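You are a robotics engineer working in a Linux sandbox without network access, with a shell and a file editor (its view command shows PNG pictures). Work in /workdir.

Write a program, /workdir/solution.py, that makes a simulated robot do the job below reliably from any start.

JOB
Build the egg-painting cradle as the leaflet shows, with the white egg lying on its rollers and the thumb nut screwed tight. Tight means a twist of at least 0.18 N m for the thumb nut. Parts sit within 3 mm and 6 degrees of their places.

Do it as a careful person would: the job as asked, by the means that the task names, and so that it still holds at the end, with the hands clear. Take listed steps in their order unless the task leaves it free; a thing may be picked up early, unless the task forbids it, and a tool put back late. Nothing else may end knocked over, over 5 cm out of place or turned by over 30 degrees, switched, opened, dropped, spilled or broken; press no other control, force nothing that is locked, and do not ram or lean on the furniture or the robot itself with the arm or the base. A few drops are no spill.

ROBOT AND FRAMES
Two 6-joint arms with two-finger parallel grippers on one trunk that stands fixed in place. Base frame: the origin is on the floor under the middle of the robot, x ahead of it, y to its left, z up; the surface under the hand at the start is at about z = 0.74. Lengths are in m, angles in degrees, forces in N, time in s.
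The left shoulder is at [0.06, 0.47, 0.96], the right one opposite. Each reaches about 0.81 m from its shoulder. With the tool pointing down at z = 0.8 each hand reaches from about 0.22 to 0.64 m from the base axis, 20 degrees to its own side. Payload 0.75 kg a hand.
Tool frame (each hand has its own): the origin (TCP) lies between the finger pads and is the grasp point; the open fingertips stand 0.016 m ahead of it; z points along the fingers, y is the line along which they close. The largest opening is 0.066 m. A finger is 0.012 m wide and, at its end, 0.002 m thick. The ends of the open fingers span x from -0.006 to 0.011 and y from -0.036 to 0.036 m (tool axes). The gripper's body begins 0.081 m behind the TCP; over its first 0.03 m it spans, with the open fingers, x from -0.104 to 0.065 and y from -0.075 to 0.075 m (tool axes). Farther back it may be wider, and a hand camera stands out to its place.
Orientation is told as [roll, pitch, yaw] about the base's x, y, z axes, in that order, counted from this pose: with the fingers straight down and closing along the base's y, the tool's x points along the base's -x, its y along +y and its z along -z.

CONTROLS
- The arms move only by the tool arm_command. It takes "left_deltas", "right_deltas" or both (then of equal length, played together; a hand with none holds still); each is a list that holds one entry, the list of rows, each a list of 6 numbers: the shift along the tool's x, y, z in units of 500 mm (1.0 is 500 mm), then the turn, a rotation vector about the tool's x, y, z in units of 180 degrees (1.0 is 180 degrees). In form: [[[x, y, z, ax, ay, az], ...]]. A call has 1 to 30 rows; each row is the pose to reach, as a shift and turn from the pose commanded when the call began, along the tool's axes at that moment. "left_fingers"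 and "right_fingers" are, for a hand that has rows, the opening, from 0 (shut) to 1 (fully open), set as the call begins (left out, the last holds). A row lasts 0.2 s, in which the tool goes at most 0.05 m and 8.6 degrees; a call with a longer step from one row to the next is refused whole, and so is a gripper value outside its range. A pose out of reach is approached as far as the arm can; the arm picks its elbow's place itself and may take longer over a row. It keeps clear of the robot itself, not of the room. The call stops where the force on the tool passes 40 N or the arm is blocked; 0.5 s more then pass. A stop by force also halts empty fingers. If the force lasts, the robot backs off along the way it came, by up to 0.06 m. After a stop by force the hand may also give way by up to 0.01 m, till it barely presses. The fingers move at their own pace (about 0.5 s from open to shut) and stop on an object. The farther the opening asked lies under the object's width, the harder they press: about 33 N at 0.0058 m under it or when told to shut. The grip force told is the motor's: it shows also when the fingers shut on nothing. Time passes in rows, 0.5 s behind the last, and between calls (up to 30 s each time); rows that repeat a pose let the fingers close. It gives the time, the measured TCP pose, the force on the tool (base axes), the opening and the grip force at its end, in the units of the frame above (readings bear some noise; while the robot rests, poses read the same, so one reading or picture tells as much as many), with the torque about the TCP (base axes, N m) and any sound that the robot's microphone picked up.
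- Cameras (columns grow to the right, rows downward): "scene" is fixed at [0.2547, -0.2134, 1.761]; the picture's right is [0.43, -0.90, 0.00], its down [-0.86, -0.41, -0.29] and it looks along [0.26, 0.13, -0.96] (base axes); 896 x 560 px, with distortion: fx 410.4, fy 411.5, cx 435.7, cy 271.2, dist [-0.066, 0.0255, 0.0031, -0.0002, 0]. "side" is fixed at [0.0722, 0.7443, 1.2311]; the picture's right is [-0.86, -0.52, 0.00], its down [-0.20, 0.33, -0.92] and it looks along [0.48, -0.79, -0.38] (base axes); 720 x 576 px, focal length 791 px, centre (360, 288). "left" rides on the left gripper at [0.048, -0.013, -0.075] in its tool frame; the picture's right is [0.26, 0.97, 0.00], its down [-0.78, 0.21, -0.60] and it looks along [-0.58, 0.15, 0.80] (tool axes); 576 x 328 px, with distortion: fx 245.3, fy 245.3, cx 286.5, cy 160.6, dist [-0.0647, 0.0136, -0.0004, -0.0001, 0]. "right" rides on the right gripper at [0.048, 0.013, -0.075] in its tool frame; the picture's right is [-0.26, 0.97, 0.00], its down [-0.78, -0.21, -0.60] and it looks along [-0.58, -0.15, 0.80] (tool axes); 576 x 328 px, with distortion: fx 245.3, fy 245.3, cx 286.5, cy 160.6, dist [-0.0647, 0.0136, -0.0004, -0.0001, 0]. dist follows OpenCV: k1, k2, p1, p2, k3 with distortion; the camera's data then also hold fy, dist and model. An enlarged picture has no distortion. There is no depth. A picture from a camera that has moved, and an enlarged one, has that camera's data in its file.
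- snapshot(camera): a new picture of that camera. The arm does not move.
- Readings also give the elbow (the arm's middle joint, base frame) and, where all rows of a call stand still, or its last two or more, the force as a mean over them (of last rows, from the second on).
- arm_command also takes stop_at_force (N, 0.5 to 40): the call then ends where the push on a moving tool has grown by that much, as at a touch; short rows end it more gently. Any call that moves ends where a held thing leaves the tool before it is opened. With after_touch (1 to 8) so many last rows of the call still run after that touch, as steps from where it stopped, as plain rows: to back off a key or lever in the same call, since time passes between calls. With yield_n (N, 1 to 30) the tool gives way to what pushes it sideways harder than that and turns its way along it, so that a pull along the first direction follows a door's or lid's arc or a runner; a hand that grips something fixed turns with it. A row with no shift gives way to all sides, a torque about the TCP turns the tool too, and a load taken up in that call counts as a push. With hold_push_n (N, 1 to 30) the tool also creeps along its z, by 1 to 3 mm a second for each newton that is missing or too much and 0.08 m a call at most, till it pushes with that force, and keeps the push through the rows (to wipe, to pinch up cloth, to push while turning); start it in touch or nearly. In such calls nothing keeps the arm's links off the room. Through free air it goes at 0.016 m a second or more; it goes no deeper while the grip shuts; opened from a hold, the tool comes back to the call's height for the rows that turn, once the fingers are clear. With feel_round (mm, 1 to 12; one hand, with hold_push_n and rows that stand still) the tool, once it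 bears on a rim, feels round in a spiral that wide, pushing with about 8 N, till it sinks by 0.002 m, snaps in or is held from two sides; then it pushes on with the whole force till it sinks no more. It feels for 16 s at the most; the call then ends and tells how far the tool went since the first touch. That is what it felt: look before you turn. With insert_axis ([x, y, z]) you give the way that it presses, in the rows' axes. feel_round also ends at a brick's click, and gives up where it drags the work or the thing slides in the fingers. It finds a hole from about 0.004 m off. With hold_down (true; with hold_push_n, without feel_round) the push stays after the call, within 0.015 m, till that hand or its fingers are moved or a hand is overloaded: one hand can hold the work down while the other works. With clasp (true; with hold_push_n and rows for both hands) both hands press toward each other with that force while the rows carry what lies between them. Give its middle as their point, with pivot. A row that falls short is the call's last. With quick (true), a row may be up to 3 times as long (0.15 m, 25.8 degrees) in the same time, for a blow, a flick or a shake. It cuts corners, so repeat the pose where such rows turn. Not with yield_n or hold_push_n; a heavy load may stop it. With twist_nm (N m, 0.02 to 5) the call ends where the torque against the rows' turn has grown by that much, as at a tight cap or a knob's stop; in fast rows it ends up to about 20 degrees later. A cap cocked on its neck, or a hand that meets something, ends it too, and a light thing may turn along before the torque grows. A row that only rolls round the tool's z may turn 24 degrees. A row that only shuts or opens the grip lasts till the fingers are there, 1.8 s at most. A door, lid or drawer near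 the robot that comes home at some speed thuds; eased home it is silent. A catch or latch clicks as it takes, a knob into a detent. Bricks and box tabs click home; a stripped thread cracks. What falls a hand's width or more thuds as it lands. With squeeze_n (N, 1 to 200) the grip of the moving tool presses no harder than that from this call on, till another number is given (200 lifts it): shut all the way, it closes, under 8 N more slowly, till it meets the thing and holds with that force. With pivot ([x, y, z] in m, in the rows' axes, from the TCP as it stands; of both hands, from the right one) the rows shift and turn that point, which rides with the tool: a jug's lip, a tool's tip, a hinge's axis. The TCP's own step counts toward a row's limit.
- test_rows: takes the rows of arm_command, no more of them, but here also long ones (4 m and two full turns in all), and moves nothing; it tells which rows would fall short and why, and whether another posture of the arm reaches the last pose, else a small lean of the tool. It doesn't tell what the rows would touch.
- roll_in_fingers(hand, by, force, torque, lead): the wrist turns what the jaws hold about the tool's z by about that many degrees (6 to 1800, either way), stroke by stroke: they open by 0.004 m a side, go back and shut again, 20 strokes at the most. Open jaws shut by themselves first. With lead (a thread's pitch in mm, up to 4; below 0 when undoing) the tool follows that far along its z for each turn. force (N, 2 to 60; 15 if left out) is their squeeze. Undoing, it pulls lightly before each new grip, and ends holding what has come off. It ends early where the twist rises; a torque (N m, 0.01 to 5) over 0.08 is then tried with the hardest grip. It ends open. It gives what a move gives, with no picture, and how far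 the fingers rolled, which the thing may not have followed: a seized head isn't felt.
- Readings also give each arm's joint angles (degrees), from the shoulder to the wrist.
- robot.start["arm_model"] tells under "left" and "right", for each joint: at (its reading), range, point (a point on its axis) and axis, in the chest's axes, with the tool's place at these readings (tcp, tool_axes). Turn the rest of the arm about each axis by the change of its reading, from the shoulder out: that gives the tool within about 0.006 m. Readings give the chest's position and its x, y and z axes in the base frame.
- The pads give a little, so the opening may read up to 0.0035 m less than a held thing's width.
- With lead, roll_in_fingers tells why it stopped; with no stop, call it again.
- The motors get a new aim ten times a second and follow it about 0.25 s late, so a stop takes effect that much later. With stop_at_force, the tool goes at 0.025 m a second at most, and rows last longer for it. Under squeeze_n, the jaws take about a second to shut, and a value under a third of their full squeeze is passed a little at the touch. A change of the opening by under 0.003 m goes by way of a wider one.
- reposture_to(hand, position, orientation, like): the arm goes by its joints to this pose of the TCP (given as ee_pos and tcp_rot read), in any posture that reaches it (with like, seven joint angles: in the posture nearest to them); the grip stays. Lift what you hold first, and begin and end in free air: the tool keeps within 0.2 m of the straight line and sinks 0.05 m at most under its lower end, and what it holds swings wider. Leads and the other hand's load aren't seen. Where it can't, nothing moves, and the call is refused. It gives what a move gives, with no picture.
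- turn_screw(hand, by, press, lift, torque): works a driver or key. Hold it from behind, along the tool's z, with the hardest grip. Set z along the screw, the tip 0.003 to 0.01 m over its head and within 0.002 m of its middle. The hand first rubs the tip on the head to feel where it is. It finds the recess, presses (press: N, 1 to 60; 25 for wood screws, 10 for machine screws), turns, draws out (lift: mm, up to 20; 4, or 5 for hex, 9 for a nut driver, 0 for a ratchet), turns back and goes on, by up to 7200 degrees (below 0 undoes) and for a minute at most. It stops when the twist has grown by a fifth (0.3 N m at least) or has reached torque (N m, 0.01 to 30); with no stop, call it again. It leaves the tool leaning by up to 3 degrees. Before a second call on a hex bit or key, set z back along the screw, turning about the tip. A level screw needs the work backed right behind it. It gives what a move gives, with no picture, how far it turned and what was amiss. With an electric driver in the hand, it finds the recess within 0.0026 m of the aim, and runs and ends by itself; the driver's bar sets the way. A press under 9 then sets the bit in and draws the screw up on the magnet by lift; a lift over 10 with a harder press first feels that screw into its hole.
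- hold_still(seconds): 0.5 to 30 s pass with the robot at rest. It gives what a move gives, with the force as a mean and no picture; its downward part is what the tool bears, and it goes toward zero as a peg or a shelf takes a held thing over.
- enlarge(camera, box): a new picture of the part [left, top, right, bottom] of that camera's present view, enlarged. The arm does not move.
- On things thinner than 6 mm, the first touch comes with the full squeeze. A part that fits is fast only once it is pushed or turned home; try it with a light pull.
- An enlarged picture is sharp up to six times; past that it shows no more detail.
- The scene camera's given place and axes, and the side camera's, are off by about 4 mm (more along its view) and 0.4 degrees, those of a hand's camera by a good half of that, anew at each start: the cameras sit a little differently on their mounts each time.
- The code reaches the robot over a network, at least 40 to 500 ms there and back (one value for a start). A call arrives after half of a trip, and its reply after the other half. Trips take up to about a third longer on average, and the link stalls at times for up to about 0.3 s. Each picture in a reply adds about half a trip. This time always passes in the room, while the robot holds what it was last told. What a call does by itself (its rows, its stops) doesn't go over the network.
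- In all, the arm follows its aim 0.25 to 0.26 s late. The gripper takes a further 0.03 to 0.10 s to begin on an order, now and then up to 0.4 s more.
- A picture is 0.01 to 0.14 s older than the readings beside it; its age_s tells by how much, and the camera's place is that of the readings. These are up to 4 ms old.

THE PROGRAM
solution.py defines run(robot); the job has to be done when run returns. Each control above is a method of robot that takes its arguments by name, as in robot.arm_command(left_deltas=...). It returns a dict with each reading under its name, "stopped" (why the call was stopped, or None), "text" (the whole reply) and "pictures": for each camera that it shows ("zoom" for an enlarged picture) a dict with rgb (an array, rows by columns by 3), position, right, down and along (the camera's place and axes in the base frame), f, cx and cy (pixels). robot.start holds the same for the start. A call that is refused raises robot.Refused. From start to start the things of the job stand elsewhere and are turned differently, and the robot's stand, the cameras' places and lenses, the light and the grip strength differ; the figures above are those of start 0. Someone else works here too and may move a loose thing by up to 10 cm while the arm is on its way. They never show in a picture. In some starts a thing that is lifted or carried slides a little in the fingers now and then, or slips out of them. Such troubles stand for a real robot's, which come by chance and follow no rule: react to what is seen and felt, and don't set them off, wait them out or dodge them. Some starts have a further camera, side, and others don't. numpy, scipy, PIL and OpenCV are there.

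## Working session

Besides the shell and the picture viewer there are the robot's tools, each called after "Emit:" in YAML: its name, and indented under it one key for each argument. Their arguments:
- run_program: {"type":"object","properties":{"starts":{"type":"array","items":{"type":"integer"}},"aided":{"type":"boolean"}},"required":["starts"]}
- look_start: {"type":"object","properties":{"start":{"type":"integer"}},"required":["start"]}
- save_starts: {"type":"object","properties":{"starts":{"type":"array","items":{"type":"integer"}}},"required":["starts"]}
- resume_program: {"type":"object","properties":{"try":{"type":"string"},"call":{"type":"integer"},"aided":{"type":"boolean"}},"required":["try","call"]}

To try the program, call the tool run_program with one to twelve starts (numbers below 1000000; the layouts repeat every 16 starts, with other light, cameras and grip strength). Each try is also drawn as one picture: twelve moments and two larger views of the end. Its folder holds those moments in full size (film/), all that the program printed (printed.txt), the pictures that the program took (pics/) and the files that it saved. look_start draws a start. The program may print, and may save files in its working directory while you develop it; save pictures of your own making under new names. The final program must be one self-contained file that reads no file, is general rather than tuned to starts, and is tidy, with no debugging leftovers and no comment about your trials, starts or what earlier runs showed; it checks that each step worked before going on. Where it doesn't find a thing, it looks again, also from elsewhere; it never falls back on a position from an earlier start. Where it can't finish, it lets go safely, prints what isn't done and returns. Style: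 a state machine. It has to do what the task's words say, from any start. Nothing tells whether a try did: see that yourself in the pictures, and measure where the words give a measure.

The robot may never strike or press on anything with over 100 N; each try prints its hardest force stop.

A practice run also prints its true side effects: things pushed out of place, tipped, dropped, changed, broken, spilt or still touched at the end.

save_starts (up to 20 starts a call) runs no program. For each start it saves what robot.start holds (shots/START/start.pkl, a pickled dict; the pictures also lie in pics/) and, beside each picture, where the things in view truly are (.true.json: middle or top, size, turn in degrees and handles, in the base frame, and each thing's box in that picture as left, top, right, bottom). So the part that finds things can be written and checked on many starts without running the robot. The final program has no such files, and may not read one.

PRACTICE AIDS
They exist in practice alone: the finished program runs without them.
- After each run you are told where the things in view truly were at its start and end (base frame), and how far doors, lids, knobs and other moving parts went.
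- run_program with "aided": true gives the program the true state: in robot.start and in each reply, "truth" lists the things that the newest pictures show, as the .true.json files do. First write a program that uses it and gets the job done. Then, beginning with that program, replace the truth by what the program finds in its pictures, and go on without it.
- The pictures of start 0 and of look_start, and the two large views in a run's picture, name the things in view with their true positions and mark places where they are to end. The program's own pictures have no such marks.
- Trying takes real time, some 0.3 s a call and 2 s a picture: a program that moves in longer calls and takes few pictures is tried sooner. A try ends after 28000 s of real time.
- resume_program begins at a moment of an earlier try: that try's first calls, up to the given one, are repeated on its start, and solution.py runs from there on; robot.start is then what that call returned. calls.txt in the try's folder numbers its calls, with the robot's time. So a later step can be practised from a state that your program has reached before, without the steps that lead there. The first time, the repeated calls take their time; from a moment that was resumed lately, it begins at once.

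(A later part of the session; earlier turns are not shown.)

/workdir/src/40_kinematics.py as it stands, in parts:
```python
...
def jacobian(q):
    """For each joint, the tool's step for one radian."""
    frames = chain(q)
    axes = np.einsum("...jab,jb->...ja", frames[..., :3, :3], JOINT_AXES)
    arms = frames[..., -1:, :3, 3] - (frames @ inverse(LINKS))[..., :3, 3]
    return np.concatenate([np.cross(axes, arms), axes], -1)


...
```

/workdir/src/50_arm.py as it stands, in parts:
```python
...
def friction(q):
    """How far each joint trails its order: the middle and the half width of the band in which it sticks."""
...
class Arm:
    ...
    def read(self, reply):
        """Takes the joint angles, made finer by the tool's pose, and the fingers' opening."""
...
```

```bash
cd /workdir && cat src/50_arm.py src/55_parts.py src/60_bench.py
```

```text
# ---------------------------------------------------------------- moving an arm

DOWN = turn(Y, 180)
FULL_OPENING = 66 * MM


class Trouble(Exception):
    """A step went wrong."""


def friction(q):
    """How far each joint trails its order: the middle and the half width of the band in which it sticks."""
    lever = levers(q)
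    upper, fore = np.sin(np.radians([q[1] + 11.2, q[1] + q[2]]))
    middle = [0, -0.6 - 1.13 * upper + 0.18 * fore - lever[2], 0.58 - 0.75 * fore - 0.6 * lever[2],
              -2.5 * lever[3], -1.9 * lever[4], 0]
    half = [0.15, 0.16 + abs(0.56 * upper + 0.51 * fore + 0.66 * lever[2]), max(0.2, 0.36 * fore + 1.35 * lever[2] - 0.28),
            0.2, 0.28, 0.27]
    return np.array(middle), np.array(half)


def within_reach(start, end):
    """The postures, as few as a row's length allows, that lead from start to end."""
    step = difference(forward(end), forward(start))
    rows = max(np.linalg.norm(step[:3]) / 0.047, np.degrees(np.linalg.norm(step[3:])) / 8)
    return list(np.linspace(start, end, 2 + int(rows))[1:])


class Arm:
    """Moves by joint angles, ordering each joint ahead by what its friction holds back."""

    def __init__(self, robot, side):
        self.robot, self.side = robot, side
        self.sign = 1 if side == "right" else -1
        self.mirror = np.array([self.sign, 1, 1, self.sign, 1, self.sign])
        self.shoulder = shift(0.06, -0.47 * self.sign, 0.96)
        self.parked = self.mirror * [-20, -25, 118, 0, 80, 0]
        self.read(robot.start)
        self.ordered, self.opening, self.held = self.q + friction(self.q)[0], FULL_OPENING, None
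        lens = inverse(self.shoulder @ forward(self.q)) @ camera_pose(robot.start["pictures"][side])
        self.model = Calibration(self.shoulder, lens)
        self.palm, self.finger = Body("palm", palm_shape(lens)), Body("finger", finger_shape())
        self.forearm = Body("forearm", [Solid(box((-28, 28), (-32, 32), (-330, 25)), "unsure")])

    def read(self, reply):
        """Takes the joint angles, made finer by the tool's pose, and the fingers' opening."""
        self.reply, self.width = reply, reply[f"{self.side}_width"]
        q = self.mirror * np.delete(reply[f"{self.side}_joint angles"], 2)
        axes = Rotation.from_euler("xyz", reply[f"{self.side}_tcp_rot"], degrees=True).as_matrix()
        scale = inverse(spread(0.1, 0.04))
        miss = scale @ difference(pose(reply[f"{self.side}_ee_pos"], axes) @ DOWN, self.shoulder @ forward(q))
        J = scale @ jacobian(q).T * np.radians(0.04)
        self.q = q + 0.04 * np.linalg.solve(J.T @ J + np.eye(6), J.T @ miss)

    @property
    def T(self):
        return self.model.tool(self.q)

    def bodies(self, T, opening):
        fingers = [self.finger.at(T @ np.diag([1, s, 1, 1]) @ shift(y=opening / 2)) for s in (-1, 1)]
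        return [self.palm.at(T)] + fingers

    def forearm_at(self, q):
        return self.forearm.at(self.model.shoulder @ chain(q + self.model.zeros)[3])

    def order(self, postures, **options):
        """Sends the arm through these joint angles, a row for each."""
        for first in range(0, len(postures), 30):
            batch, before = np.array(postures[first:first + 30]), self.T
            rows = difference(inverse(forward(self.ordered)) @ forward(batch), np.eye(4)) / np.repeat([0.5, np.pi], 3)
            fingers = float(np.clip(self.opening / FULL_OPENING, 0, 1))
            self.read(self.robot.arm_command(**{f"{self.side}_deltas": [rows.tolist()], f"{self.side}_fingers": fingers},
                                             **options))
            self.ordered = batch[-1]
            if self.held:
                self.held.T = self.T @ inverse(before) @ self.held.T
            if self.reply["stopped"]:
                self.ordered = self.q + friction(self.q)[0]
                raise Trouble(f"the {self.side} arm stopped: {self.reply['stopped']}")

    def follow(self, path, pace=1.0, free=True):
        """Runs along a path of joint angles, and ends with the joints at ease.

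        Rows count from the order before, so what a move in free air misses corrects the record of that order.
        """
        postures, start = [], self.q
        for end in path:
            step = np.abs(np.radians(end - start) @ jacobian(np.array([start, (start + end) / 2, end]))).max(0)
            size = max(np.linalg.norm(step[:3]) / (24 * MM), np.degrees(np.linalg.norm(step[3:])) / 5,
                       np.abs(end - start).max() / 8)
            for q in np.linspace(start, end, 2 + int(size / pace))[1:]:
                middle, half = friction(q)
                postures += within_reach(postures[-1] if postures else self.ordered,
                                         q + middle + np.clip((end - start) / 0.04, -1, 1) * half)
            start = end
        self.order(postures + [postures[-1]] * 2 + [start + friction(start)[0]])
        if free:
            self.ordered = self.ordered + (0.5 if len(postures) > 8 else 0.2) * np.clip(self.q - start, -1.5, 1.5)

    def line(self, T, pace=0.4, free=True):
        """Moves the tool straight to T."""
        step = difference(T, self.T)
        count = 1 + int(max(np.linalg.norm(step[:3]) / (10 * MM), np.degrees(np.linalg.norm(step[3:])) / 3))
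        self.follow(self.model.joints(nudged(self.T, np.linspace(0, step, count + 1)[1:])), pace, free)

    def set_fingers(self, opening, **options):
        self.opening = opening
        self.order([self.ordered], **options)
# ---------------------------------------------------------------- the parts, and how they can be gripped

Grip = collections.namedtuple("Grip", "T width cost")


def grips(point, width, depth, tilts, yaw=0, cost=0.0):
    """Tool poses in a part's axes: leaning by each tilt, with the fingertips depth mm beyond the point."""
    above = shift(*np.multiply(point, MM)) @ turn(Z, yaw)
    back = shift(-2.5 * MM, 0, (depth - FINGERTIP) * MM)
    return [Grip(above @ turn(Y, -tilt) @ DOWN @ turn(Z, flip) @ back, width * MM, cost)
            for tilt in tilts for flip in (0, 180)]


class Part(Body):
    """A loose part with its seat on the base, how deep it goes in, its grips, and the turns that leave it alike."""

    def __init__(self, name, solids, seat, depth, grips_, alike, axis=None):
        super().__init__(name, solids)
        self.seat, self.depth, self.grips, self.axis = seat, depth * MM, grips_, axis
        self.alike = alike if axis is None else (alike[:, None] @ turn(axis, np.arange(0, 360, 10))).reshape(-1, 4, 4)

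    def doubt(self, mm, degrees):
        """A spread of its pose, without the turn about an axis that leaves it alike."""
        S = spread(mm, degrees)
        if self.axis is not None:
            axis = self.T[:3, :3] @ self.axis
            S[3:] -= np.outer(axis, axis @ S[3:])
        return S

    def off(self, T):
        """How far it is from the pose T: the shift, and the least angle to any pose alike."""
        axis = self.axis
        if axis is None:
            return self.position - T[:3, 3], np.degrees(np.linalg.norm(difference(self.T, T @ self.alike)[:, 3:], axis=1).min())
        return self.position - T[:3, 3], min(angle_between(self.T[:3, :3] @ axis, A[:3, :3] @ axis) for A in T @ self.alike)


def kit():
    """The parts in the leaflet's order."""
    tilts = range(-75, 76, 5)
    one_way, either_way = turn(Z, [0]), turn(Z, [0, 180])

    def seat(x, y, z, yaw=0):
        return shift(x * MM, y * MM, z * MM) @ turn(Z, yaw)

    def plate(name, y):
        return Part(name, plate_shape(), seat(SLOT_X, y, BASE_TOP - PLATE_SHOULDER), 12, grips((0, 0, 6), 8, 12, tilts), either_way)

    def roller(name, x, knob):
        holds = [g for along in (-32, 0, 32) for g in grips((along, 0, 0), 6, 7, tilts[1::2], cost=abs(along) / 100)]
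        return Part(name, roller_shape(knob), seat(x, 0, 63, -90), 12, holds, one_way if knob else either_way, X)

    return [plate("right plate", -SLOT_Y), plate("left plate", SLOT_Y),
            roller("plain roller", SLOT_X + NOTCH_X, False), roller("drive roller", SLOT_X - NOTCH_X, True),
            Part("egg", egg_shape(), seat(SLOT_X, 0, 89.3, -90), 0, grips((0, 0, 0), 44, 8, tilts[1::2]), either_way, X),
            Part("pen guide", guide_shape(), seat(POST_X - GUIDE_HOLE_X, 0, POST_TOP + 5), 9.5,
                 [g for x in (10, -5, -20) for g in grips((x, 0, 2), 24, 3, tilts, cost=(10 - x) / 30)], turn(X, [0, 180])),
            Part("thumb nut", nut_shape(), seat(POST_X, 0, POST_TOP + 17), 8, grips((0, 0, 2), 28, 5, tilts[15:]), one_way, Z)]
# ---------------------------------------------------------------- what is where

TABLE = 0.74


class Bench:
    """The things on the table, and the looks that keep their places up to date."""

    def __init__(self, robot, arms):
        self.robot, self.arms = robot, arms
        self.scene = camera_pose(robot.start["pictures"]["scene"])
        self.table = Body("table", [Solid(box((0, 1200), (-1000, 1000), (-300, 0)), "wood")], shift(z=TABLE))
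        self.board, self.base = Body("board", board_shape()), Body("base", base_shape())
        self.leaflet = Body("leaflet", leaflet_shape())
        self.known, self.seated, self.watcher = [], [], None

    def obstacles(self, *but):
        return [b for b in (self.table, self.board, self.base, self.leaflet, *self.known) if b not in but]

    def hands(self, *but):
        return [body for arm in self.arms if arm not in but for body in arm.bodies(arm.T, arm.width) + [arm.forearm_at(arm.q)]]

    def views(self, camera, T, point=None, radius=0.0):
        """A list of one new view, of a ball about the point or of all that the camera sees. Empty if out of sight."""
        lens = self.robot.start["pictures"][camera]
        size = np.array(lens["rgb"].shape[1::-1])
        low, high = 0 * size, size
        if point is not None:
            p = apply(inverse(T), point)
            slope = p[:2] / max(p[2], 1e-3)
            uv = lens["f"] * slope * (1 + lens.get("dist", [0])[0] * min(slope @ slope, 1.5)) + [lens["cx"], lens["cy"]]
            if (uv < 0).any() or (uv > size).any():
                return []
            half = np.clip(lens["f"] * radius / p[2], size[1] / 12, size[1] / 2)
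            low = np.clip(uv - half, 0, size - 2 * half)
            high = low + 2 * half
        return [View(self.robot.enlarge(camera=camera, box=[int(v) for v in (*low, *high)])["pictures"]["zoom"], T)]

    def look(self, arm, part=None, doubt=None):
        """Fits the hand, the base and perhaps a part to new pictures from all the cameras that see them."""
        sights = {}
        for looker in [arm] + [self.watcher] * (self.watcher not in (None, arm)):
            camera = looker.T @ looker.model.camera
            views = self.views(looker.side, camera) + (self.views(looker.side, camera, part.position, 55 * MM) if part else [])
            sights[looker] = views, Unknown(camera, 1.3 * looker.model.doubt(looker.q), views + [part] * (looker.held is not None))
        above = self.views("scene", self.scene, part.position, 90 * MM) if part else []
        views = [view for views, _ in sights.values() for view in views] + above
        base = Unknown(self.base.T, spread((1.5, 1.5, 0), (0, 0, 1)) * bool(part), [self.base] + [p for p in self.seated if p is not part])
        fixed = [self.board, *base.riders]
        others = self.obstacles(self.table, part, *fixed) + self.hands()
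        unknowns = [hand for _, hand in sights.values()] + [base, Unknown(self.scene, spread(0.1, 0.005), above)]
        fit = Fit(views, unknowns, fixed, others + [part] * bool(part))
        if part:
            unknowns.append(Unknown(part.T, doubt, [part]))
            Fit(views, unknowns[-1:], [part], others + fixed)
            fit = Fit(views, unknowns, fixed + [part], others, search=False)
        for looker, (_, hand) in sights.items():
            looker.model.learn(looker.q, hand.T, fit.uncertainty(hand))
        return fit
```

```bash
cd /workdir && cat src/70_planning.py dev/exp_common.py
```

```text
# ---------------------------------------------------------------- choosing grips and paths

Plan = collections.namedtuple("Plan", "cost arm grip pick place")
HOVER = 30 * MM


def strain(q):
    """The cost of a posture: it grows near a stretched elbow, a straight wrist and the joints' ends."""
    _, shoulder, elbow, forearm, pitch, roll = np.moveaxis(q, -1, 0)
    room = np.stack([(elbow - 25) / 55, (150 - elbow) / 20, (68 - shoulder) / 6, (pitch - 14) / 20, (120 - pitch) / 15,
                     (150 - np.abs(forearm)) / 40, (168 - np.abs(roll)) / 20])
    return np.where(room.min(0) > 0, 3 * (np.clip(1 - room, 0, 1) ** 2).sum(0), np.inf)


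def drawn_back(T, distance):
    """The tool's pose moved as steeply upward as it can go without a finger nearing what lies between them."""
    way = unit(Z - T[2, 1] * T[:3, 1] - 0.3 * T[:3, 2])
    return shift(*(distance * way)) @ T


def wide_for(width):
    return min(width + 14 * MM, FULL_OPENING)


class Planner:
    def __init__(self, bench):
        self.bench = bench

    def tightness(self, arm, T, opening, obstacles):
        """The cost of the open hand's nearness to things at T and on the way to it."""
        hands = [b for d in (0, 12 * MM, HOVER) for b in arm.bodies(drawn_back(T, d), opening)]
        tips = gap(hands[1:3], obstacles, 3 * MM)
        rest = gap(hands[:1] + hands[3:], obstacles, 10 * MM) if tips > 0.7 * MM else 0
        return (1 - tips / (3 * MM)) ** 2 + 3 * (1 - rest / (10 * MM)) ** 2 if rest > 2 * MM else np.inf

    def best_pose(self, arm, poses, costs, opening, obstacles, bound):
        best = bound, None
        for k in np.argsort(costs):
            if costs[k] >= best[0]:
                break
            cost = costs[k] + self.tightness(arm, poses[k], opening, obstacles)
            if cost < best[0]:
                best = cost, poses[k]
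        return best

    def hand_poses(self, arm, part, T):
        """For each grip and each alike turn of the part at T: the tool's pose and its cost before obstacles."""
        poses = T @ part.alike @ np.array([grip.T for grip in part.grips])[:, None]
        costs = np.full(poses.shape[:2], np.inf)
        corners = np.vstack([solid.corners for solid in arm.palm.solids])
        clear = (poses[..., 2, 2] < -0.15) & ((poses[..., 2, :3] @ corners.T).min(-1) + poses[..., 2, 3] > TABLE + 2 * MM)
        if clear.any():
            costs[clear] = strain(arm.model.joints(poses[clear]))
        return poses, costs + (1 + poses[..., 2, 2]) + 1.5 * poses[..., 2, 1] ** 2

    def transfer(self, part, start, end, arms, bound=12.0):
        """The cheapest way to take the part from start to end in one grip, or None."""
        obstacles, best = self.bench.obstacles(part), None
        for arm in arms:
            (picks, pick_costs), (places, place_costs) = (self.hand_poses(arm, part, T) for T in (start, end))
            least = pick_costs.min(1) + place_costs.min(1) + [grip.cost for grip in part.grips]
            for k in np.argsort(least):
                if least[k] >= bound - 0.1:
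                    break
                grip, opening = part.grips[k], wide_for(part.grips[k].width)
                second, place = self.best_pose(arm, places[k], place_costs[k], grip.width + 8 * MM, obstacles,
                                               bound - grip.cost - pick_costs[k].min())
                if place is not None:
                    first, pick = self.best_pose(arm, picks[k], pick_costs[k], opening, obstacles, bound - grip.cost - second)
                    if pick is not None:
                        bound = first + second + grip.cost
                        best = Plan(bound, arm, grip, pick, place)
        return best

    def path(self, arm, goal):
        """Joint angles that lead to the goal in an arch high enough to clear the things on the table."""
        held = arm.held
        obstacles, hold = self.bench.obstacles(held) + self.bench.hands(arm), held and inverse(arm.T) @ held.T

        def room(q):
            T = arm.model.tool(q)
            return gap(arm.bodies(T, max(arm.opening, arm.width)) + ([held.at(T @ hold)] if held else []), obstacles, 25 * MM)

        start, best = arm.q, (-np.inf, None)
        count = 3 + int(np.abs((goal - start) / [2, 2, 3, 7, 7, 12]).max())
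        for rise in (0, 3, 6, 10, 15, 22):
            path = np.linspace(start, goal, count) - rise * np.eye(6)[1]
            least = min(map(room, path[1:-1]))
            best = max(best, (least, [path[0], path[-1], goal] if rise else [goal]), key=lambda option: option[0])
            if least > 20 * MM:
                break
        return best[1]

    def outlooks(self, arm, point, tilts):
        """Postures from which the hand's camera sees the point, with the hand well clear of everything."""
        bearing, tilt, roll = np.array(list(itertools.product(range(-105, 106, 15), tilts, range(0, 360, 45)))).T
        cameras = pose(point) @ turn(Z, bearing) @ turn(Y, 180 - tilt) @ turn(Z, roll) @ shift(z=-0.3) @ turn(X, -12)
        poses = cameras @ inverse(arm.model.camera)
        joints = arm.model.joints(poses)
        easy = (strain(joints) < 0.3) & (np.abs(joints[:, 3]) < 75) & (poses[:, 2, 2] < -0.5)
        air = self.bench.obstacles() + self.bench.hands(arm) + [self.bench.table.at(shift(z=TABLE + 0.06))]
        return np.array([q for q, T in zip(joints[easy], poses[easy])
                         if gap(arm.bodies(T, FULL_OPENING) + [arm.forearm_at(q)], air, 45 * MM) >= 45 * MM])

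    def varied_outlooks(self, arm, point, count):
        joints = self.outlooks(arm, point, (15, 45))
        chosen = sorted(joints, key=lambda q: np.abs(q[3:] - [0, 70, 0]).sum())[:1]
        while 0 < len(chosen) < count:
            apart = np.linalg.norm((joints - np.array(chosen)[:, None]) * [2, 2, 2, 1.5, 2, 1], axis=2).min(0)
            chosen.append(joints[apart.argmax()])
        return chosen[:1] + sorted(chosen[1:], key=lambda q: q[5])

    def watching_posture(self, arm, part, other_eye):
        """Where the hand sees most of the part, and across the other eye's line of sight."""
        cover, points = self.bench.obstacles(part) + self.bench.hands(arm), apply(part.T, part.cloud[::3])

        def merit(q):
            eye = (arm.model.tool(q) @ arm.model.camera)[:3, 3]
            seen = cast(cover, eye, unit(points - eye))[0] > np.linalg.norm(points - eye, axis=1)
            across = np.linalg.norm(np.cross(unit(eye - part.position), unit(other_eye - part.position)))
            return seen.mean() + across - np.abs(q - arm.q).sum() / 1500

        return max(self.outlooks(arm, part.position, (55, 70)), key=merit, default=None)
class Job:
    def __init__(s, robot, resume=None):
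        global REC
        REC = robot = Rec(robot)
        now = robot.start
        if resume: robot.start = pickle.load(open(os.path.dirname(resume) + '/start.pkl', 'rb'))
        s.arms = arms = [Arm(robot, k) for k in ('left', 'right')]
        s.bench = bench = Bench(robot, arms); s.parts = kit(); s.P = P = Planner(bench)
        if resume:
            restore(bench, s.parts, pickle.load(open(resume, 'rb'))); return
        truthinit(bench, s.parts, robot.start['truth'])
        for a in arms: a.follow([a.parked], 1.5)
        views = [v for y in (-0.19, 0, 0.19) for v in bench.views('scene', bench.scene, apply(bench.board.T, [0, y, 0.01]), 0.16)]
        u = Unknown(bench.scene, spread(5, 0.5), views)
        f = Fit(views, [u], [bench.board, bench.base], bench.known + [bench.leaflet]); LOG('scene', dd(u.T, bench.scene), f.share()); savefit(f)
        bench.scene = u.T
        for a in arms:
            for q in P.varied_outlooks(a, apply(bench.board.T, [-0.03, -0.1 * a.sign, 0]), 6):
                s.go(a, q); bench.look(a)
            s.go(a, a.parked)
        s.cp()
    def cp(s, tag=''): checkpoint(s.bench, s.parts, tag)
    def go(s, a, q):
        if s.bench.watcher is a: s.bench.watcher = None
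        if np.abs(q - a.q).max() > 3: a.follow(s.P.path(a, q), 0.8 if a.held else 1.5)
    def other(s, a): return s.arms[1 - s.arms.index(a)]
    def pick(s, part, end, arms=None):
        bench, P = s.bench, s.P
        plan = P.transfer(part, part.T, end, arms or s.arms); s.arm = arm = plan.arm; s.part = part; s.plan = plan
        s.go(s.other(arm), s.other(arm).parked)
        LOG('plan', part.name, '%.2f' % plan.cost, arm.side, arm.model.joints(plan.pick), arm.model.joints(plan.place))
        hold = inverse(part.T) @ plan.pick
        arm.opening = wide_for(plan.grip.width)
        s.go(arm, arm.model.joints(drawn_back(plan.pick, HOVER)))
        bench.look(arm, part, part.doubt(2, 5))
        T = part.T @ hold
        arm.line(drawn_back(T, 6 * MM)); settle(arm, T, 3, 1.0)
        arm.set_fingers(0); LOG('grip', arm.width, arm.reply[arm.side + '_grip_force'], dd(arm.T, T))
        arm.held = part; part.T = T @ inverse(plan.grip.T)
        s.seat = inverse(bench.base.T) @ plan.place @ inverse(plan.grip.T)
        arm.line(shift(z=HOVER) @ arm.T)
        s.see()
    def G(s, h=0): return shift(z=h * MM) @ s.bench.base.T @ s.seat
    def see(s, mm=2.5, deg=4):
        s.bench.look(s.arm, s.part, s.part.doubt(mm, deg))
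        o = truth_of(s.part.name.split()[-1], s.part.position)
        LOG('off', dd(s.part.T, s.G()), 'vs truth', o and (s.part.position - truth_pose(o)[:3, 3]) * 1e3)
    def bring(s, h, n=1, tol=0.7, free=True):
        T = s.G(h) @ inverse(s.part.T) @ s.arm.T
        settle(s.arm, T, n, tol) if free else s.arm.line(T, free=False)
        LOG('at', h, dd(s.part.T, s.G()))
    def carry(s):
        arm, part, d = s.arm, s.part, s.part.depth / MM
        s.go(arm, arm.model.joints(s.G(d + 22) @ inverse(part.T) @ arm.T))
        w = s.other(arm); q = s.P.watching_posture(w, part, (arm.T @ arm.model.camera)[:3, 3])
        if q is not None: w.opening = FULL_OPENING; s.go(w, q); s.bench.watcher = w
        s.see()
    def insert(s):
        d = s.part.depth / MM
        s.bring(d + 12)
        for k in range(6):
            s.bring(d + 4); s.see(); s.bring(d + 2.5, 3)
            if not d: break
            s.bring(d - 1, free=False); s.bring(d - 4, free=False)
            if dd(s.part.T, s.G())[2] < d - 1.8: break
        for h in np.arange(-2, max(d - 5, 2), 3)[::-1]:
            s.bring(h, free=False)
            if dd(s.part.T, s.G())[2] < 0.7: break
        s.see()
    def release(s):
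        arm = s.arm; arm.follow([arm.q], free=False); arm.held = None
        arm.set_fingers(arm.width + 9 * MM); arm.line(drawn_back(arm.T, HOVER)); s.see()
    def whole(s, part):
        if part is s.parts[0] and not s.P.transfer(part, part.T, s.bench.base.T @ part.seat, s.arms):
            s.pick(part, s.bench.base.T @ s.parts[1].seat); s.carry(); s.insert(); s.release(); s.go(s.arm, s.arm.parked)
        s.pick(part, s.bench.base.T @ part.seat); s.carry(); s.insert(); s.release(); s.bench.seated.append(part); s.cp(part.name)
def settle(arm, T, n=3, tol=0.7):
    for k in range(n):
        arm.line(T)
        if np.linalg.norm(dd(arm.T, T)[:3] * [1, 1, 0.6]) < tol: break
def sidepic(bench, point, r=0.05):
    if 'side' in REC.start['pictures']: bench.views('side', camera_pose(REC.start['pictures']['side']), point, r); LOG('sidepic')
def run(robot):
    try: main(robot)
    finally: dump()
```

```bash
cd /workdir && for f in hooks.py truthinit.py exp.py exp_all.py fake.py lib.py ov.py l.sh b.sh build.py mont.py; do echo "### $f"; cat dev/$f; done; ls shots/0 shots/0/pics; ls runs/015_start8 runs/015_start8/film | head -50
```

```text
### hooks.py
# ---- development hooks
import pickle, time, os
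np.set_printoptions(precision=2, suppress=True, linewidth=200)
class Rec:
    def __init__(s, robot):
        s.r, s.start, s.Refused, s.n, s.log, s.t = robot, robot.start, robot.Refused, 0, [], 0
        s.truth = {}
    def __getattr__(s, name):
        if name.startswith('__'): raise AttributeError(name)
        def call(**kw):
            r = getattr(s.r, name)(**kw); s.n += 1; s.t = r.get('t', s.t)
            s.log.append((s.n, name, kw, {k: v for k, v in r.items() if k != 'pictures'}))
            if r.get('truth'): s.truth = r['truth']
            if r.get('stopped'): LOG('STOPPED', r['stopped'])
            for k in r:
                if 'sound' in k or 'heard' in k: LOG('SOUND', k, r[k])
            return r
        return call
    def __reduce__(s): return (getrec, ())
def getrec(): return REC
REC = None
_logf = open('log.txt', 'w')
def LOG(*a):
    print(REC.n, '%.0f' % REC.t, *a, file=_logf, flush=True)
def dd(A, B):
    d = difference(A, B); return np.r_[d[:3] * 1e3, np.degrees(d[3:])]
def draw(view, bodies, others=()):
    k = 400 / view.rgb.shape[0]
    im = cv2.resize(np.clip(view.rgb[:, :, ::-1], 0, 255).astype(np.uint8), None, fx=k, fy=k, interpolation=cv2.INTER_CUBIC)
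    e = Edges(view, bodies, others)
    if len(e.uv):
        o, l = e.match(3)
        for uv, a, b, c in zip(e.uv, o, l, e.contrast):
            col = (0, 255, 0) if b > 0.2 and abs(a) < 1 else ((0, 0, 255) if c > 0.5 else (255, 0, 255))
            cv2.circle(im, tuple(int(v) for v in ((uv + .5) * k - .5) * 16), 10, col, -1, cv2.LINE_AA, 4)
    return im
LOOKS = []
def savefit(fit, tag=''):
    LOOKS.append((REC.n, tag, [(v.number, v.T) for v in fit.views], [(b.name, b.T) for b in fit.bodies], [(b.name, b.T) for b in fit.others]))
_vinit = View.__init__
def vinit(self, picture, T): _vinit(self, picture, T); self.number = picture.setdefault('number', REC.n)
View.__init__ = vinit
_look = Bench.look
def look(self, arm, part=None, *a, **kw):
    B, P, T = self.base.T, part and part.T, arm.T
    fit = _look(self, arm, part, *a, **kw)
    LOG('look', arm.side, 'hand', dd(arm.T, T), 'board %.2f base %.2f' % (fit.share(self.board), fit.share(self.base)), dd(self.base.T, B)[[0, 1, 5]],
        *([part.name, '%.2f' % fit.share(part), dd(part.T, P)] if part else []))
    savefit(fit, arm.side)
    return fit
Bench.look = look
MOVES = []
_follow = Arm.follow
def follow(self, path, *a, **kw):
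    q0 = self.q
    _follow(self, path, *a, **kw)
    MOVES.append((REC.n, self.side, q0, np.array(path), self.q, self.ordered, self.reply.get(self.side + '_ft_force'), self.reply.get(self.side + '_torque')))
    LOG('move', self.side, 'dq', self.q - path[-1], 'err', dd(forward(self.q), forward(path[-1]))[:3], 'F', self.reply[self.side + '_ft_force'], 'w %.1f' % (self.width * 1e3))
Arm.follow = follow
def dump():
    pickle.dump((REC.log, LOOKS, MOVES), open('log.pkl', 'wb'))
def truth_of(name, near):
    c = [o for o in REC.truth if name in o['name']]
    return min(c, key=lambda o: np.linalg.norm(np.array(o['centre']) - near)) if c else None
def state_of(bench, parts):
    return dict(watcher=bench.watcher and bench.watcher.side, scene=bench.scene, board=bench.board.T, base=bench.base.T, leaflet=bench.leaflet.T, parts=[p.T for p in parts],
                known=[parts.index(p) for p in bench.known], seated=[parts.index(p) for p in bench.seated],
                arms=[dict(ordered=a.ordered, opening=a.opening, model=dict(vars(a.model)), q=a.q, width=a.width, held=a.held and parts.index(a.held)) for a in bench.arms])
def checkpoint(bench, parts, tag=''):
    if not os.path.exists('start.pkl'): pickle.dump(REC.start, open('start.pkl', 'wb'))
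    pickle.dump(state_of(bench, parts), open('state%d.pkl' % REC.n, 'wb')); LOG('CHECKPOINT', tag)
def restore(bench, parts, s):
    bench.scene, bench.board.T, bench.base.T, bench.leaflet.T = s['scene'], s['board'], s['base'], s['leaflet']
    bench.watcher = {a.side: a for a in bench.arms}.get(s['watcher'])
    for p, T in zip(parts, s['parts']): p.T = T
    bench.known[:] = [parts[i] for i in s['known']]; bench.seated[:] = [parts[i] for i in s['seated']]
    for a, d in zip(bench.arms, s['arms']):
        d = dict(d); vars(a.model).update(d.pop('model')); vars(a).update(d); a.held = None if a.held is None else parts[a.held]
### truthinit.py
def truth_pose(o):
    n=o['name'];T=pose(o['centre'])@turn(Z,o['yaw']+(0 if 'roller' in n or 'egg' in n else 90))
    if n=='project board': T[2,3]=0.74
    if n=='cradle base': T=T@shift(0.0075);T[2,3]=0.74
    if n=='drive roller': T=T@shift(-0.0075)
    return T
def truthinit(bench,parts,things):
    P={p.name:p for p in parts}; P['wooden egg']=P['egg']; pl=[parts[0],parts[1]]
    for o in sorted(things,key=lambda o:o['centre'][1]):
        n=o['name']
        if n=='cradle base': bench.base.T=truth_pose(o); bench.base.T[:2,3]=bench.base.T[:2,3].round(2); bench.board.T=bench.base.T; bench.leaflet.T=bench.base.T@shift(0.165)
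        p=pl.pop(0) if n=='bearing plate' else P.get(n)
        if p: p.T=truth_pose(o); bench.known.append(p)
### exp.py
def main(robot):
    J = Job(robot, '/workdir/runs/013_start8/state415.pkl')
    J.arm = arm = J.arms[1]; J.part = nut = J.parts[6]; b = J.bench
    hold = inverse(nut.T) @ arm.T
    def span(hold):
        A = np.arange(-180, 180, 4.); Ts = b.base.T @ nut.seat @ turn(Z, A) @ hold
        c = strain(arm.model.joints(Ts)); k = c.argmin(); lo = hi = 0
        while hi < 22 and c[(k + hi + 1) % 90] < 2.2: hi += 1
        while lo < 22 and c[(k - lo - 1) % 90] < 2.2: lo += 1
        return A[k] + 4 * hi, A[k] - 4 * lo
    hi, lo = span(hold); LOG('span', hi, lo)
    for g in nut.grips: LOG(angle_between(g.T[:3, 2], -Z), span(g.T))
    J.seat = nut.seat @ turn(Z, hi)
    J.bring(20); J.bring(13); J.see(); J.bring(11, 4); sidepic(b, nut.position, 0.02)
    J.bring(7, free=False); J.bring(4, free=False); J.see(); sidepic(b, nut.position, 0.02); J.cp('on')
    def stroke(hi, lo, press):
        h = dd(nut.T, J.G())[2]; hold = inverse(nut.T) @ arm.T
        for seg in np.array_split(np.arange(hi, lo - 1, -4.), 3):
            arm.follow(arm.model.joints(shift(z=(h - press) * MM) @ b.base.T @ nut.seat @ turn(Z, seg) @ hold), 1, False)
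            J.seat = nut.seat @ turn(Z, seg[-1]); LOG('turned', dd(nut.T, J.G()), arm.reply['right_torque'], truth_of('nut', nut.position))
    stroke(hi, lo, 4); J.see(); sidepic(b, nut.position, 0.02)
    for k in range(3):
        arm.follow([arm.q], free=False); arm.held = None; arm.set_fingers(40 * MM); h = dd(nut.T, J.G())[2]
        arm.follow(arm.model.joints(shift(z=(h + 1) * MM) @ b.base.T @ nut.seat @ turn(Z, np.arange(lo, hi + 1, 4.)) @ hold))
        J.seat = nut.seat @ turn(Z, hi); nut.T = nut.T @ turn(Z, hi - lo); J.see(); settle(arm, nut.T @ hold)
        arm.set_fingers(0); arm.held = nut
        stroke(hi, lo, 3); J.see()
    sidepic(b, nut.position, 0.02); J.cp('turned')
### exp_all.py
def main(robot):
    J = Job(robot)
    for p in J.parts[:6]: J.whole(p)
    p = J.parts[6]; J.pick(p, J.bench.base.T @ p.seat); J.carry(); J.bring(20); J.cp('nut')
### fake.py
exec(open('/workdir/dev/lib.py').read())
class FakeRobot:
    def __init__(s,i): s.start=pickle.load(open(f'/workdir/shots/{i}/start.pkl','rb'))
def alltruth(i):
    th={}
    for f in glob.glob(f'/workdir/shots/{i}/pics/*.true.json'):
        for o in json.load(open(f))['things']: th[o['name']+str(o['centre'])]=o
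    return list(th.values())
exec(open('/workdir/dev/truthinit.py').read())
### lib.py
import glob,json,pickle,sys,time
for _f in sorted(glob.glob('/workdir/src/*.py')): exec(compile(open(_f).read(),_f,'exec'))
np.set_printoptions(precision=2,suppress=True,linewidth=170)
def loadpic(f):
    j=json.load(open(f[:-4]+'.json')); j['rgb']=cv2.imread(f)[:,:,::-1].copy(); return j
def draw(view,bodies,others=(),scale=1,reach=3):
    im=cv2.resize(np.clip(view.rgb[:,:,::-1],0,255).astype(np.uint8),None,fx=scale,fy=scale,interpolation=cv2.INTER_CUBIC)
    e=Edges(view,bodies,others)
    if len(e.uv):
        o,l=e.match(reach)
        for uv,a,b,c in zip(e.uv,o,l,e.contrast):
            col=(0,255,0) if b>0.2 and abs(a)<1 else ((0,0,255) if c>0.5 else (255,0,255))
            cv2.circle(im,tuple(int(v) for v in ((uv+.5)*scale-.5)*16),14,col,-1,cv2.LINE_AA,4)
    return im
def dd(A,B):
    d=difference(A,B); return np.r_[d[:3]*1e3,np.degrees(d[3:])]
SH={'project board':board_shape(),'cradle base':base_shape(),'bearing plate':plate_shape(),'plain roller':roller_shape(0),'drive roller':roller_shape(1),'wooden egg':egg_shape(),'pen guide':guide_shape(),'thumb nut':nut_shape()}
def truthbodies(things,S=SH):
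    B=[]
    for o in things:
        n=o['name']
        if n not in S: continue
        T=pose(o['centre'])@turn(Z,o['yaw']+(0 if 'roller' in n or 'egg' in n else 90))
        if n=='project board': T[2,3]=0.74
        if n=='cradle base': T=T@shift(0.0075);T[2,3]=0.74
        if n=='drive roller': T=T@shift(-0.0075)
        B.append(Body(n,S[n],T))
    return B
### ov.py
"""python3 dev/ov.py RUNDIR call... : overlays of the looks that ended at these calls (or plain pictures)"""
exec(open('/workdir/dev/fake.py').read())
import os
d=sys.argv[1]; d=d if '/' in d else '/workdir/runs/'+d.replace('_','_start')
log,LOOKS,MOVES=pickle.load(open(d+'/log.pkl','rb'))
r=FakeRobot(0); a=Arm(r,'left'); b=Bench(r,[a]); B={x.name:x for x in kit()+[b.table,b.board,b.base,b.leaflet,a.palm,a.finger,a.forearm]}
PIC=dict(zip([l[0] for l in log if l[1]=='enlarge'],sorted(glob.glob(d+'/pics/*zoom.png'),key=lambda f:int(f.split('/')[-1].split('_')[0]))))
if os.path.exists('/tmp/m.png'): os.remove('/tmp/m.png')
H=int(os.environ.get('H',400)); ims=[]
for n in map(int,sys.argv[2:]):
    L=[l for l in LOOKS if l[0]==n]
    if not L:
        im=cv2.imread(PIC[n]); ims.append(cv2.resize(im,None,fx=H/im.shape[0],fy=H/im.shape[0],interpolation=cv2.INTER_AREA)); continue
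    _,tag,vs,bs,os_=L[-1]
    for k,T in vs:
        p=loadpic(PIC[k]); v=View(p,T)
        ims.append(draw(v,[B[n].at(T) for n,T in bs],[B[n].at(T) for n,T in os_ if n in B],H/p['rgb'].shape[0])[:H])
W=int(os.environ.get('W',1560)); rows=[[]]
for im in ims:
    if sum(i.shape[1] for i in rows[-1])+im.shape[1]>W: rows.append([])
    rows[-1].append(cv2.resize(im,(im.shape[1],H)))
rows=[np.hstack(r) for r in rows if r]; W=max(r.shape[1] for r in rows)
cv2.imwrite('/tmp/m.png',np.vstack([np.pad(r,((0,0),(0,W-r.shape[1]),(0,0))) for r in rows]))
### l.sh
# dev/l.sh RUN [grep -v pattern]
d=$(ls -d /workdir/runs/${1/_/_start}* | tail -1)
grep -vE "${2:- move }" $d/log.txt | sed "s/  */ /g; s/\[ /[/g; s/ \]/]/g; s/hand \[[^]]*\]//; s/'size': [^]]*\], //; s/'name': //; s/-0\. /0 /g" | cut -c1-190
### b.sh
cd /workdir; python3 dev/build.py dev/hooks.py dev/truthinit.py dev/exp_common.py dev/exp.py
### build.py
"""python3 dev/build.py [extra.py ...]: src + extras -> solution.py"""
import glob,sys
fs=sorted(glob.glob('/workdir/src/*.py'))+sys.argv[1:]
open('/workdir/solution.py','w').write('\n\n'.join(open(f).read() for f in fs))
### mont.py
import sys,cv2,numpy as np
def mont(out,files,cols=2,w=None):
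    ims=[cv2.imread(f) if isinstance(f,str) else f for f in files]
    w=w or ims[0].shape[1]; h=int(ims[0].shape[0]*w/ims[0].shape[1])
    o=[]
    for im,f in zip(ims,files):
        s=min(w/im.shape[1],h/im.shape[0]); r=cv2.resize(im,None,fx=s,fy=s,interpolation=cv2.INTER_AREA if s<1 else cv2.INTER_CUBIC)
        c=np.zeros((h,w,3),np.uint8); c[:min(h,r.shape[0]),:min(w,r.shape[1])]=r[:h,:w]
        if isinstance(f,str): cv2.putText(c,f.split('/')[-1][:-4],(3,12),0,0.4,(0,255,255),1)
        o.append(c)
    while len(o)%cols: o.append(np.zeros_like(o[0]))
    cv2.imwrite(out,np.vstack([np.hstack(o[i:i+cols]) for i in range(0,len(o),cols)]))
if __name__=='__main__':
    mont('/tmp/m.png',sys.argv[3:],int(sys.argv[1]),int(sys.argv[2]))
shots/0:
pics
start.pkl

shots/0/pics:
000_left.json
000_left.png
000_left.true.json
000_right.json
000_right.png
000_right.true.json
000_scene.json
000_scene.png
000_scene.true.json
000_side.json
000_side.png
000_side.true.json
runs/015_start8:
calls.txt
film
film.png
log.pkl
log.txt
pics
printed.txt
solution.py
start.pkl
state18.pkl
state88.pkl

runs/015_start8/film:
00_0s.png
01_31s.png
02_79s.png
03_112s.png
04_163s.png
05_210s.png
06_289s.png
07_363s.png
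08_507s.png
09_627s.png
10_823s.png
11_887s.png
```

View /workdir/start0/pics/000_scene.png

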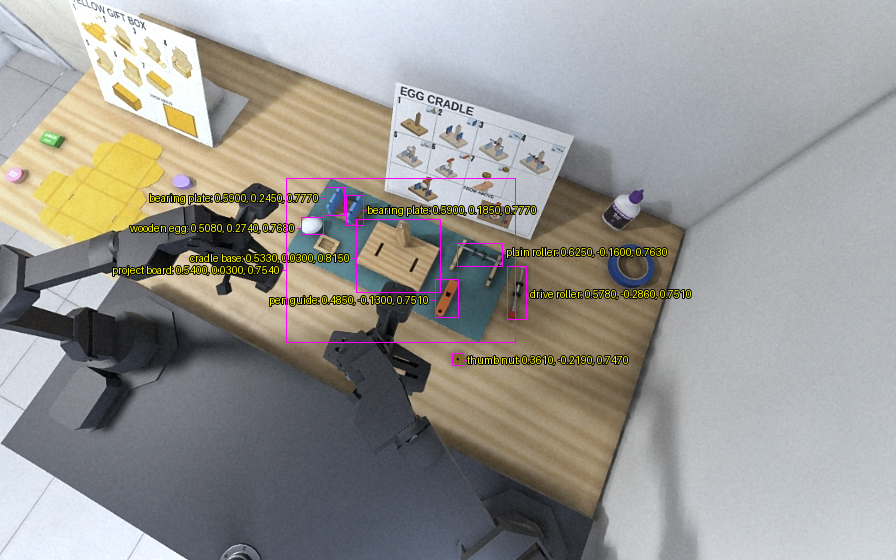

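```bash
cd /workdir && head -3 runs/015_start8/calls.txt | cut -c1-200; wc -l runs/015_start8/calls.txt; cat > /tmp/k.py <<'E'
exec(open('/workdir/dev/lib.py').read())
M=[]
for r in ('013_start2','013_start8','015_start8'):
    M+=pickle.load(open(f'/workdir/runs/{r}/log.pkl','rb'))[2]
q=np.array([m[4] for m in M]); o=np.array([m[5] for m in M]); W=np.array([list(m[6])+list(m[7]) for m in M])
tau=np.einsum('nja,na->nj',jacobian(q),W)
mid=np.array([friction(x)[0] for x in q])
e=q+mid-o
for j in range(6):
    print(j,'sd tau %.2f'%tau[:,j].std(),'pct',np.percentile(tau[:,j],[1,10,50,90,99]),'sd e %.2f'%e[:,j].std(),'slope %.2f'%np.polyfit(e[:,j],tau[:,j],1)[0],'corr %.2f'%np.corrcoef(e[:,j],tau[:,j])[0,1])
E
OPENBLAS_NUM_THREADS=1 python3 /tmp/k.py; grep -n "turned" runs/015_start8/log.txt | cut -c1-130 | head -12; python3 - <<'E'
import pickle
L=pickle.load(open('/workdir/runs/015_start8/log.pkl','rb'))[0]
for l in L[20:22]: print(l[1],{k:v for k,v in l[3].items() if k!='truth'})
E
```

```text
1 4.8 s arm_command
2 9.9 s arm_command
3 10.2 s enlarge
503 runs/015_start8/calls.txt
0 sd tau 0.57 pct [-1.58 -0.68 -0.    0.69  1.23] sd e 0.08 slope 0.20 corr 0.03
1 sd tau 1.17 pct [-3.   -0.86  0.46  1.89  3.61] sd e 0.18 slope 0.07 corr 0.01
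2 sd tau 1.63 pct [-3.3  -1.91  0.38  2.43  3.92] sd e 0.31 slope -0.17 corr -0.03
3 sd tau 0.17 pct [-0.43 -0.2  -0.    0.22  0.41] sd e 0.13 slope 0.30 corr 0.23
4 sd tau 1.11 pct [-2.49 -1.44  0.07  1.59  2.69] sd e 0.22 slope 1.58 corr 0.31
5 sd tau 0.03 pct [-0.06 -0.03  0.    0.04  0.06] sd e 0.17 slope 0.02 corr 0.12
52:19 779 turned [ 0.08 -0.02  5.62  0.29 -0.39 -0.13] [0.16, -0.21, -0.02] {'name': 'thumb nut', 'centre': [0.521, -0.022, 0.889]
54:20 781 turned [ 0.92 -0.57  5.57  0.09 -0.17  0.15] [0.05, -0.12, -0.01] {'name': 'thumb nut', 'centre': [0.522, -0.022, 0.889]
56:21 784 turned [ 2.83 -1.4   5.62  0.04 -0.32 -0.28] [-0.16, 0.25, -0.14] {'name': 'thumb nut', 'centre': [0.523, -0.024, 0.889]
68:40 811 turned [ 0.16  0.94  5.98  0.22 -0.25 -0.19] [0.19, -0.19, -0.07] {'name': 'thumb nut', 'centre': [0.524, -0.024, 0.889]
70:41 814 turned [ 1.76  1.1   5.73  0.24 -0.33 -0.15] [0.02, -0.02, 0.0] {'name': 'thumb nut', 'centre': [0.525, -0.024, 0.889], 
72:42 816 turned [ 2.26 -0.32  6.86  0.15 -0.12 -0.33] [0.1, -0.23, 0.06] {'name': 'thumb nut', 'centre': [0.524, -0.026, 0.89], '
83:60 844 turned [ 0.22  0.6   5.59  0.33 -0.2  -0.25] [0.12, -0.07, 0.04] {'name': 'thumb nut', 'centre': [0.526, -0.026, 0.889],
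85:61 847 turned [ 0.51  0.8   5.52  0.28 -0.31 -0.12] [-0.12, 0.14, -0.03] {'name': 'thumb nut', 'centre': [0.526, -0.026, 0.888]
87:62 849 turned [ 0.94  0.97  5.59  0.33 -0.33 -0.11] [-0.23, -0.07, -0.11] {'name': 'thumb nut', 'centre': [0.526, -0.026, 0.888
98:80 877 turned [ 0.37  0.04  5.4   0.34 -0.36  0.  ] [0.02, 0.03, 0.0] {'name': 'thumb nut', 'centre': [0.526, -0.027, 0.888], '
100:81 879 turned [ 0.82  0.01  4.99  0.11 -0.28 -0.11] [0.23, -0.11, 0.08] {'name': 'thumb nut', 'centre': [0.527, -0.027, 0.888]
102:82 882 turned [ 0.87 -0.84  5.59  0.18 -0.36 -0.03] [-0.2, 0.03, -0.1] {'name': 'thumb nut', 'centre': [0.526, -0.028, 0.889],
arm_command {'stopped': None, 'text': "t: 784.0\nleft_ee_pos: [0.5565, 0.1387, 1.0371]\nleft_tcp_rot: [39.2, -3.1, -161.1]\nleft_ft_force: [1.3, 0.3, -0.4]\nleft_torque: [0.0, -0.02, 0.0]\nleft_width: 0.0659\nleft_grip_force: 0.1\nleft_joint angles: [24.3, 31.8, 0.0, 56.6, 31.9, 67.6, -141.8]\nleft_elbow: [0.25, 0.3839, 1.184]\nright_ee_pos: [0.5223, -0.0191, 0.9042]\nright_tcp_rot: [-5.7, -28.5, 12.3]\nright_ft_force: [5.8, 7.3, 5.1]\nright_torque: [-0.16, 0.25, -0.14]\nright_width: 0.0252\nright_grip_force: 20.9\nright_joint angles: [50.9, 55.0, 0.0, 35.9, -23.2, 71.3, 44.1]\nright_elbow: [0.236, -0.2531, 1.0831]\nright joints allow a turn about the tool's z of: [130.0, -220.0]\nchest position: [-0.0001, -0.0001, 0.96]\nchest axes: [[1.0, 0.0, 0.0001], [0.0, 1.0, 0.0001], [-0.0001, -0.0001, 1.0]]", 't': 784.0, 'left_ee_pos': [0.5565, 0.1387, 1.0371], 'left_tcp_rot': [39.2, -3.1, -161.1], 'left_ft_force': [1.3, 0.3, -0.4], 'left_torque': [0.0, -0.02, 0.0], 'left_width': 0.0659, 'left_grip_force': 0.1, 'left_joint angles': [24.3, 31.8, 0.0, 56.6, 31.9, 67.6, -141.8], 'left_elbow': [0.25, 0.3839, 1.184], 'right_ee_pos': [0.5223,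 -0.0191, 0.9042], 'right_tcp_rot': [-5.7, -28.5, 12.3], 'right_ft_force': [5.8, 7.3, 5.1], 'right_torque': [-0.16, 0.25, -0.14], 'right_width': 0.0252, 'right_grip_force': 20.9, 'right_joint angles': [50.9, 55.0, 0.0, 35.9, -23.2, 71.3, 44.1], 'right_elbow': [0.236, -0.2531, 1.0831], "right joints allow a turn about the tool's z of": [130.0, -220.0], 'chest position': [-0.0001, -0.0001, 0.96], 'chest axes': [[1.0, 0.0, 0.0001], [0.0, 1.0, 0.0001], [-0.0001, -0.0001, 1.0]]}
enlarge {'stopped': None, 'text': '0.92 times; it has an f, cx and cy of its own', '0.92 times; it has an f, cx and cy of its own': ''}
```

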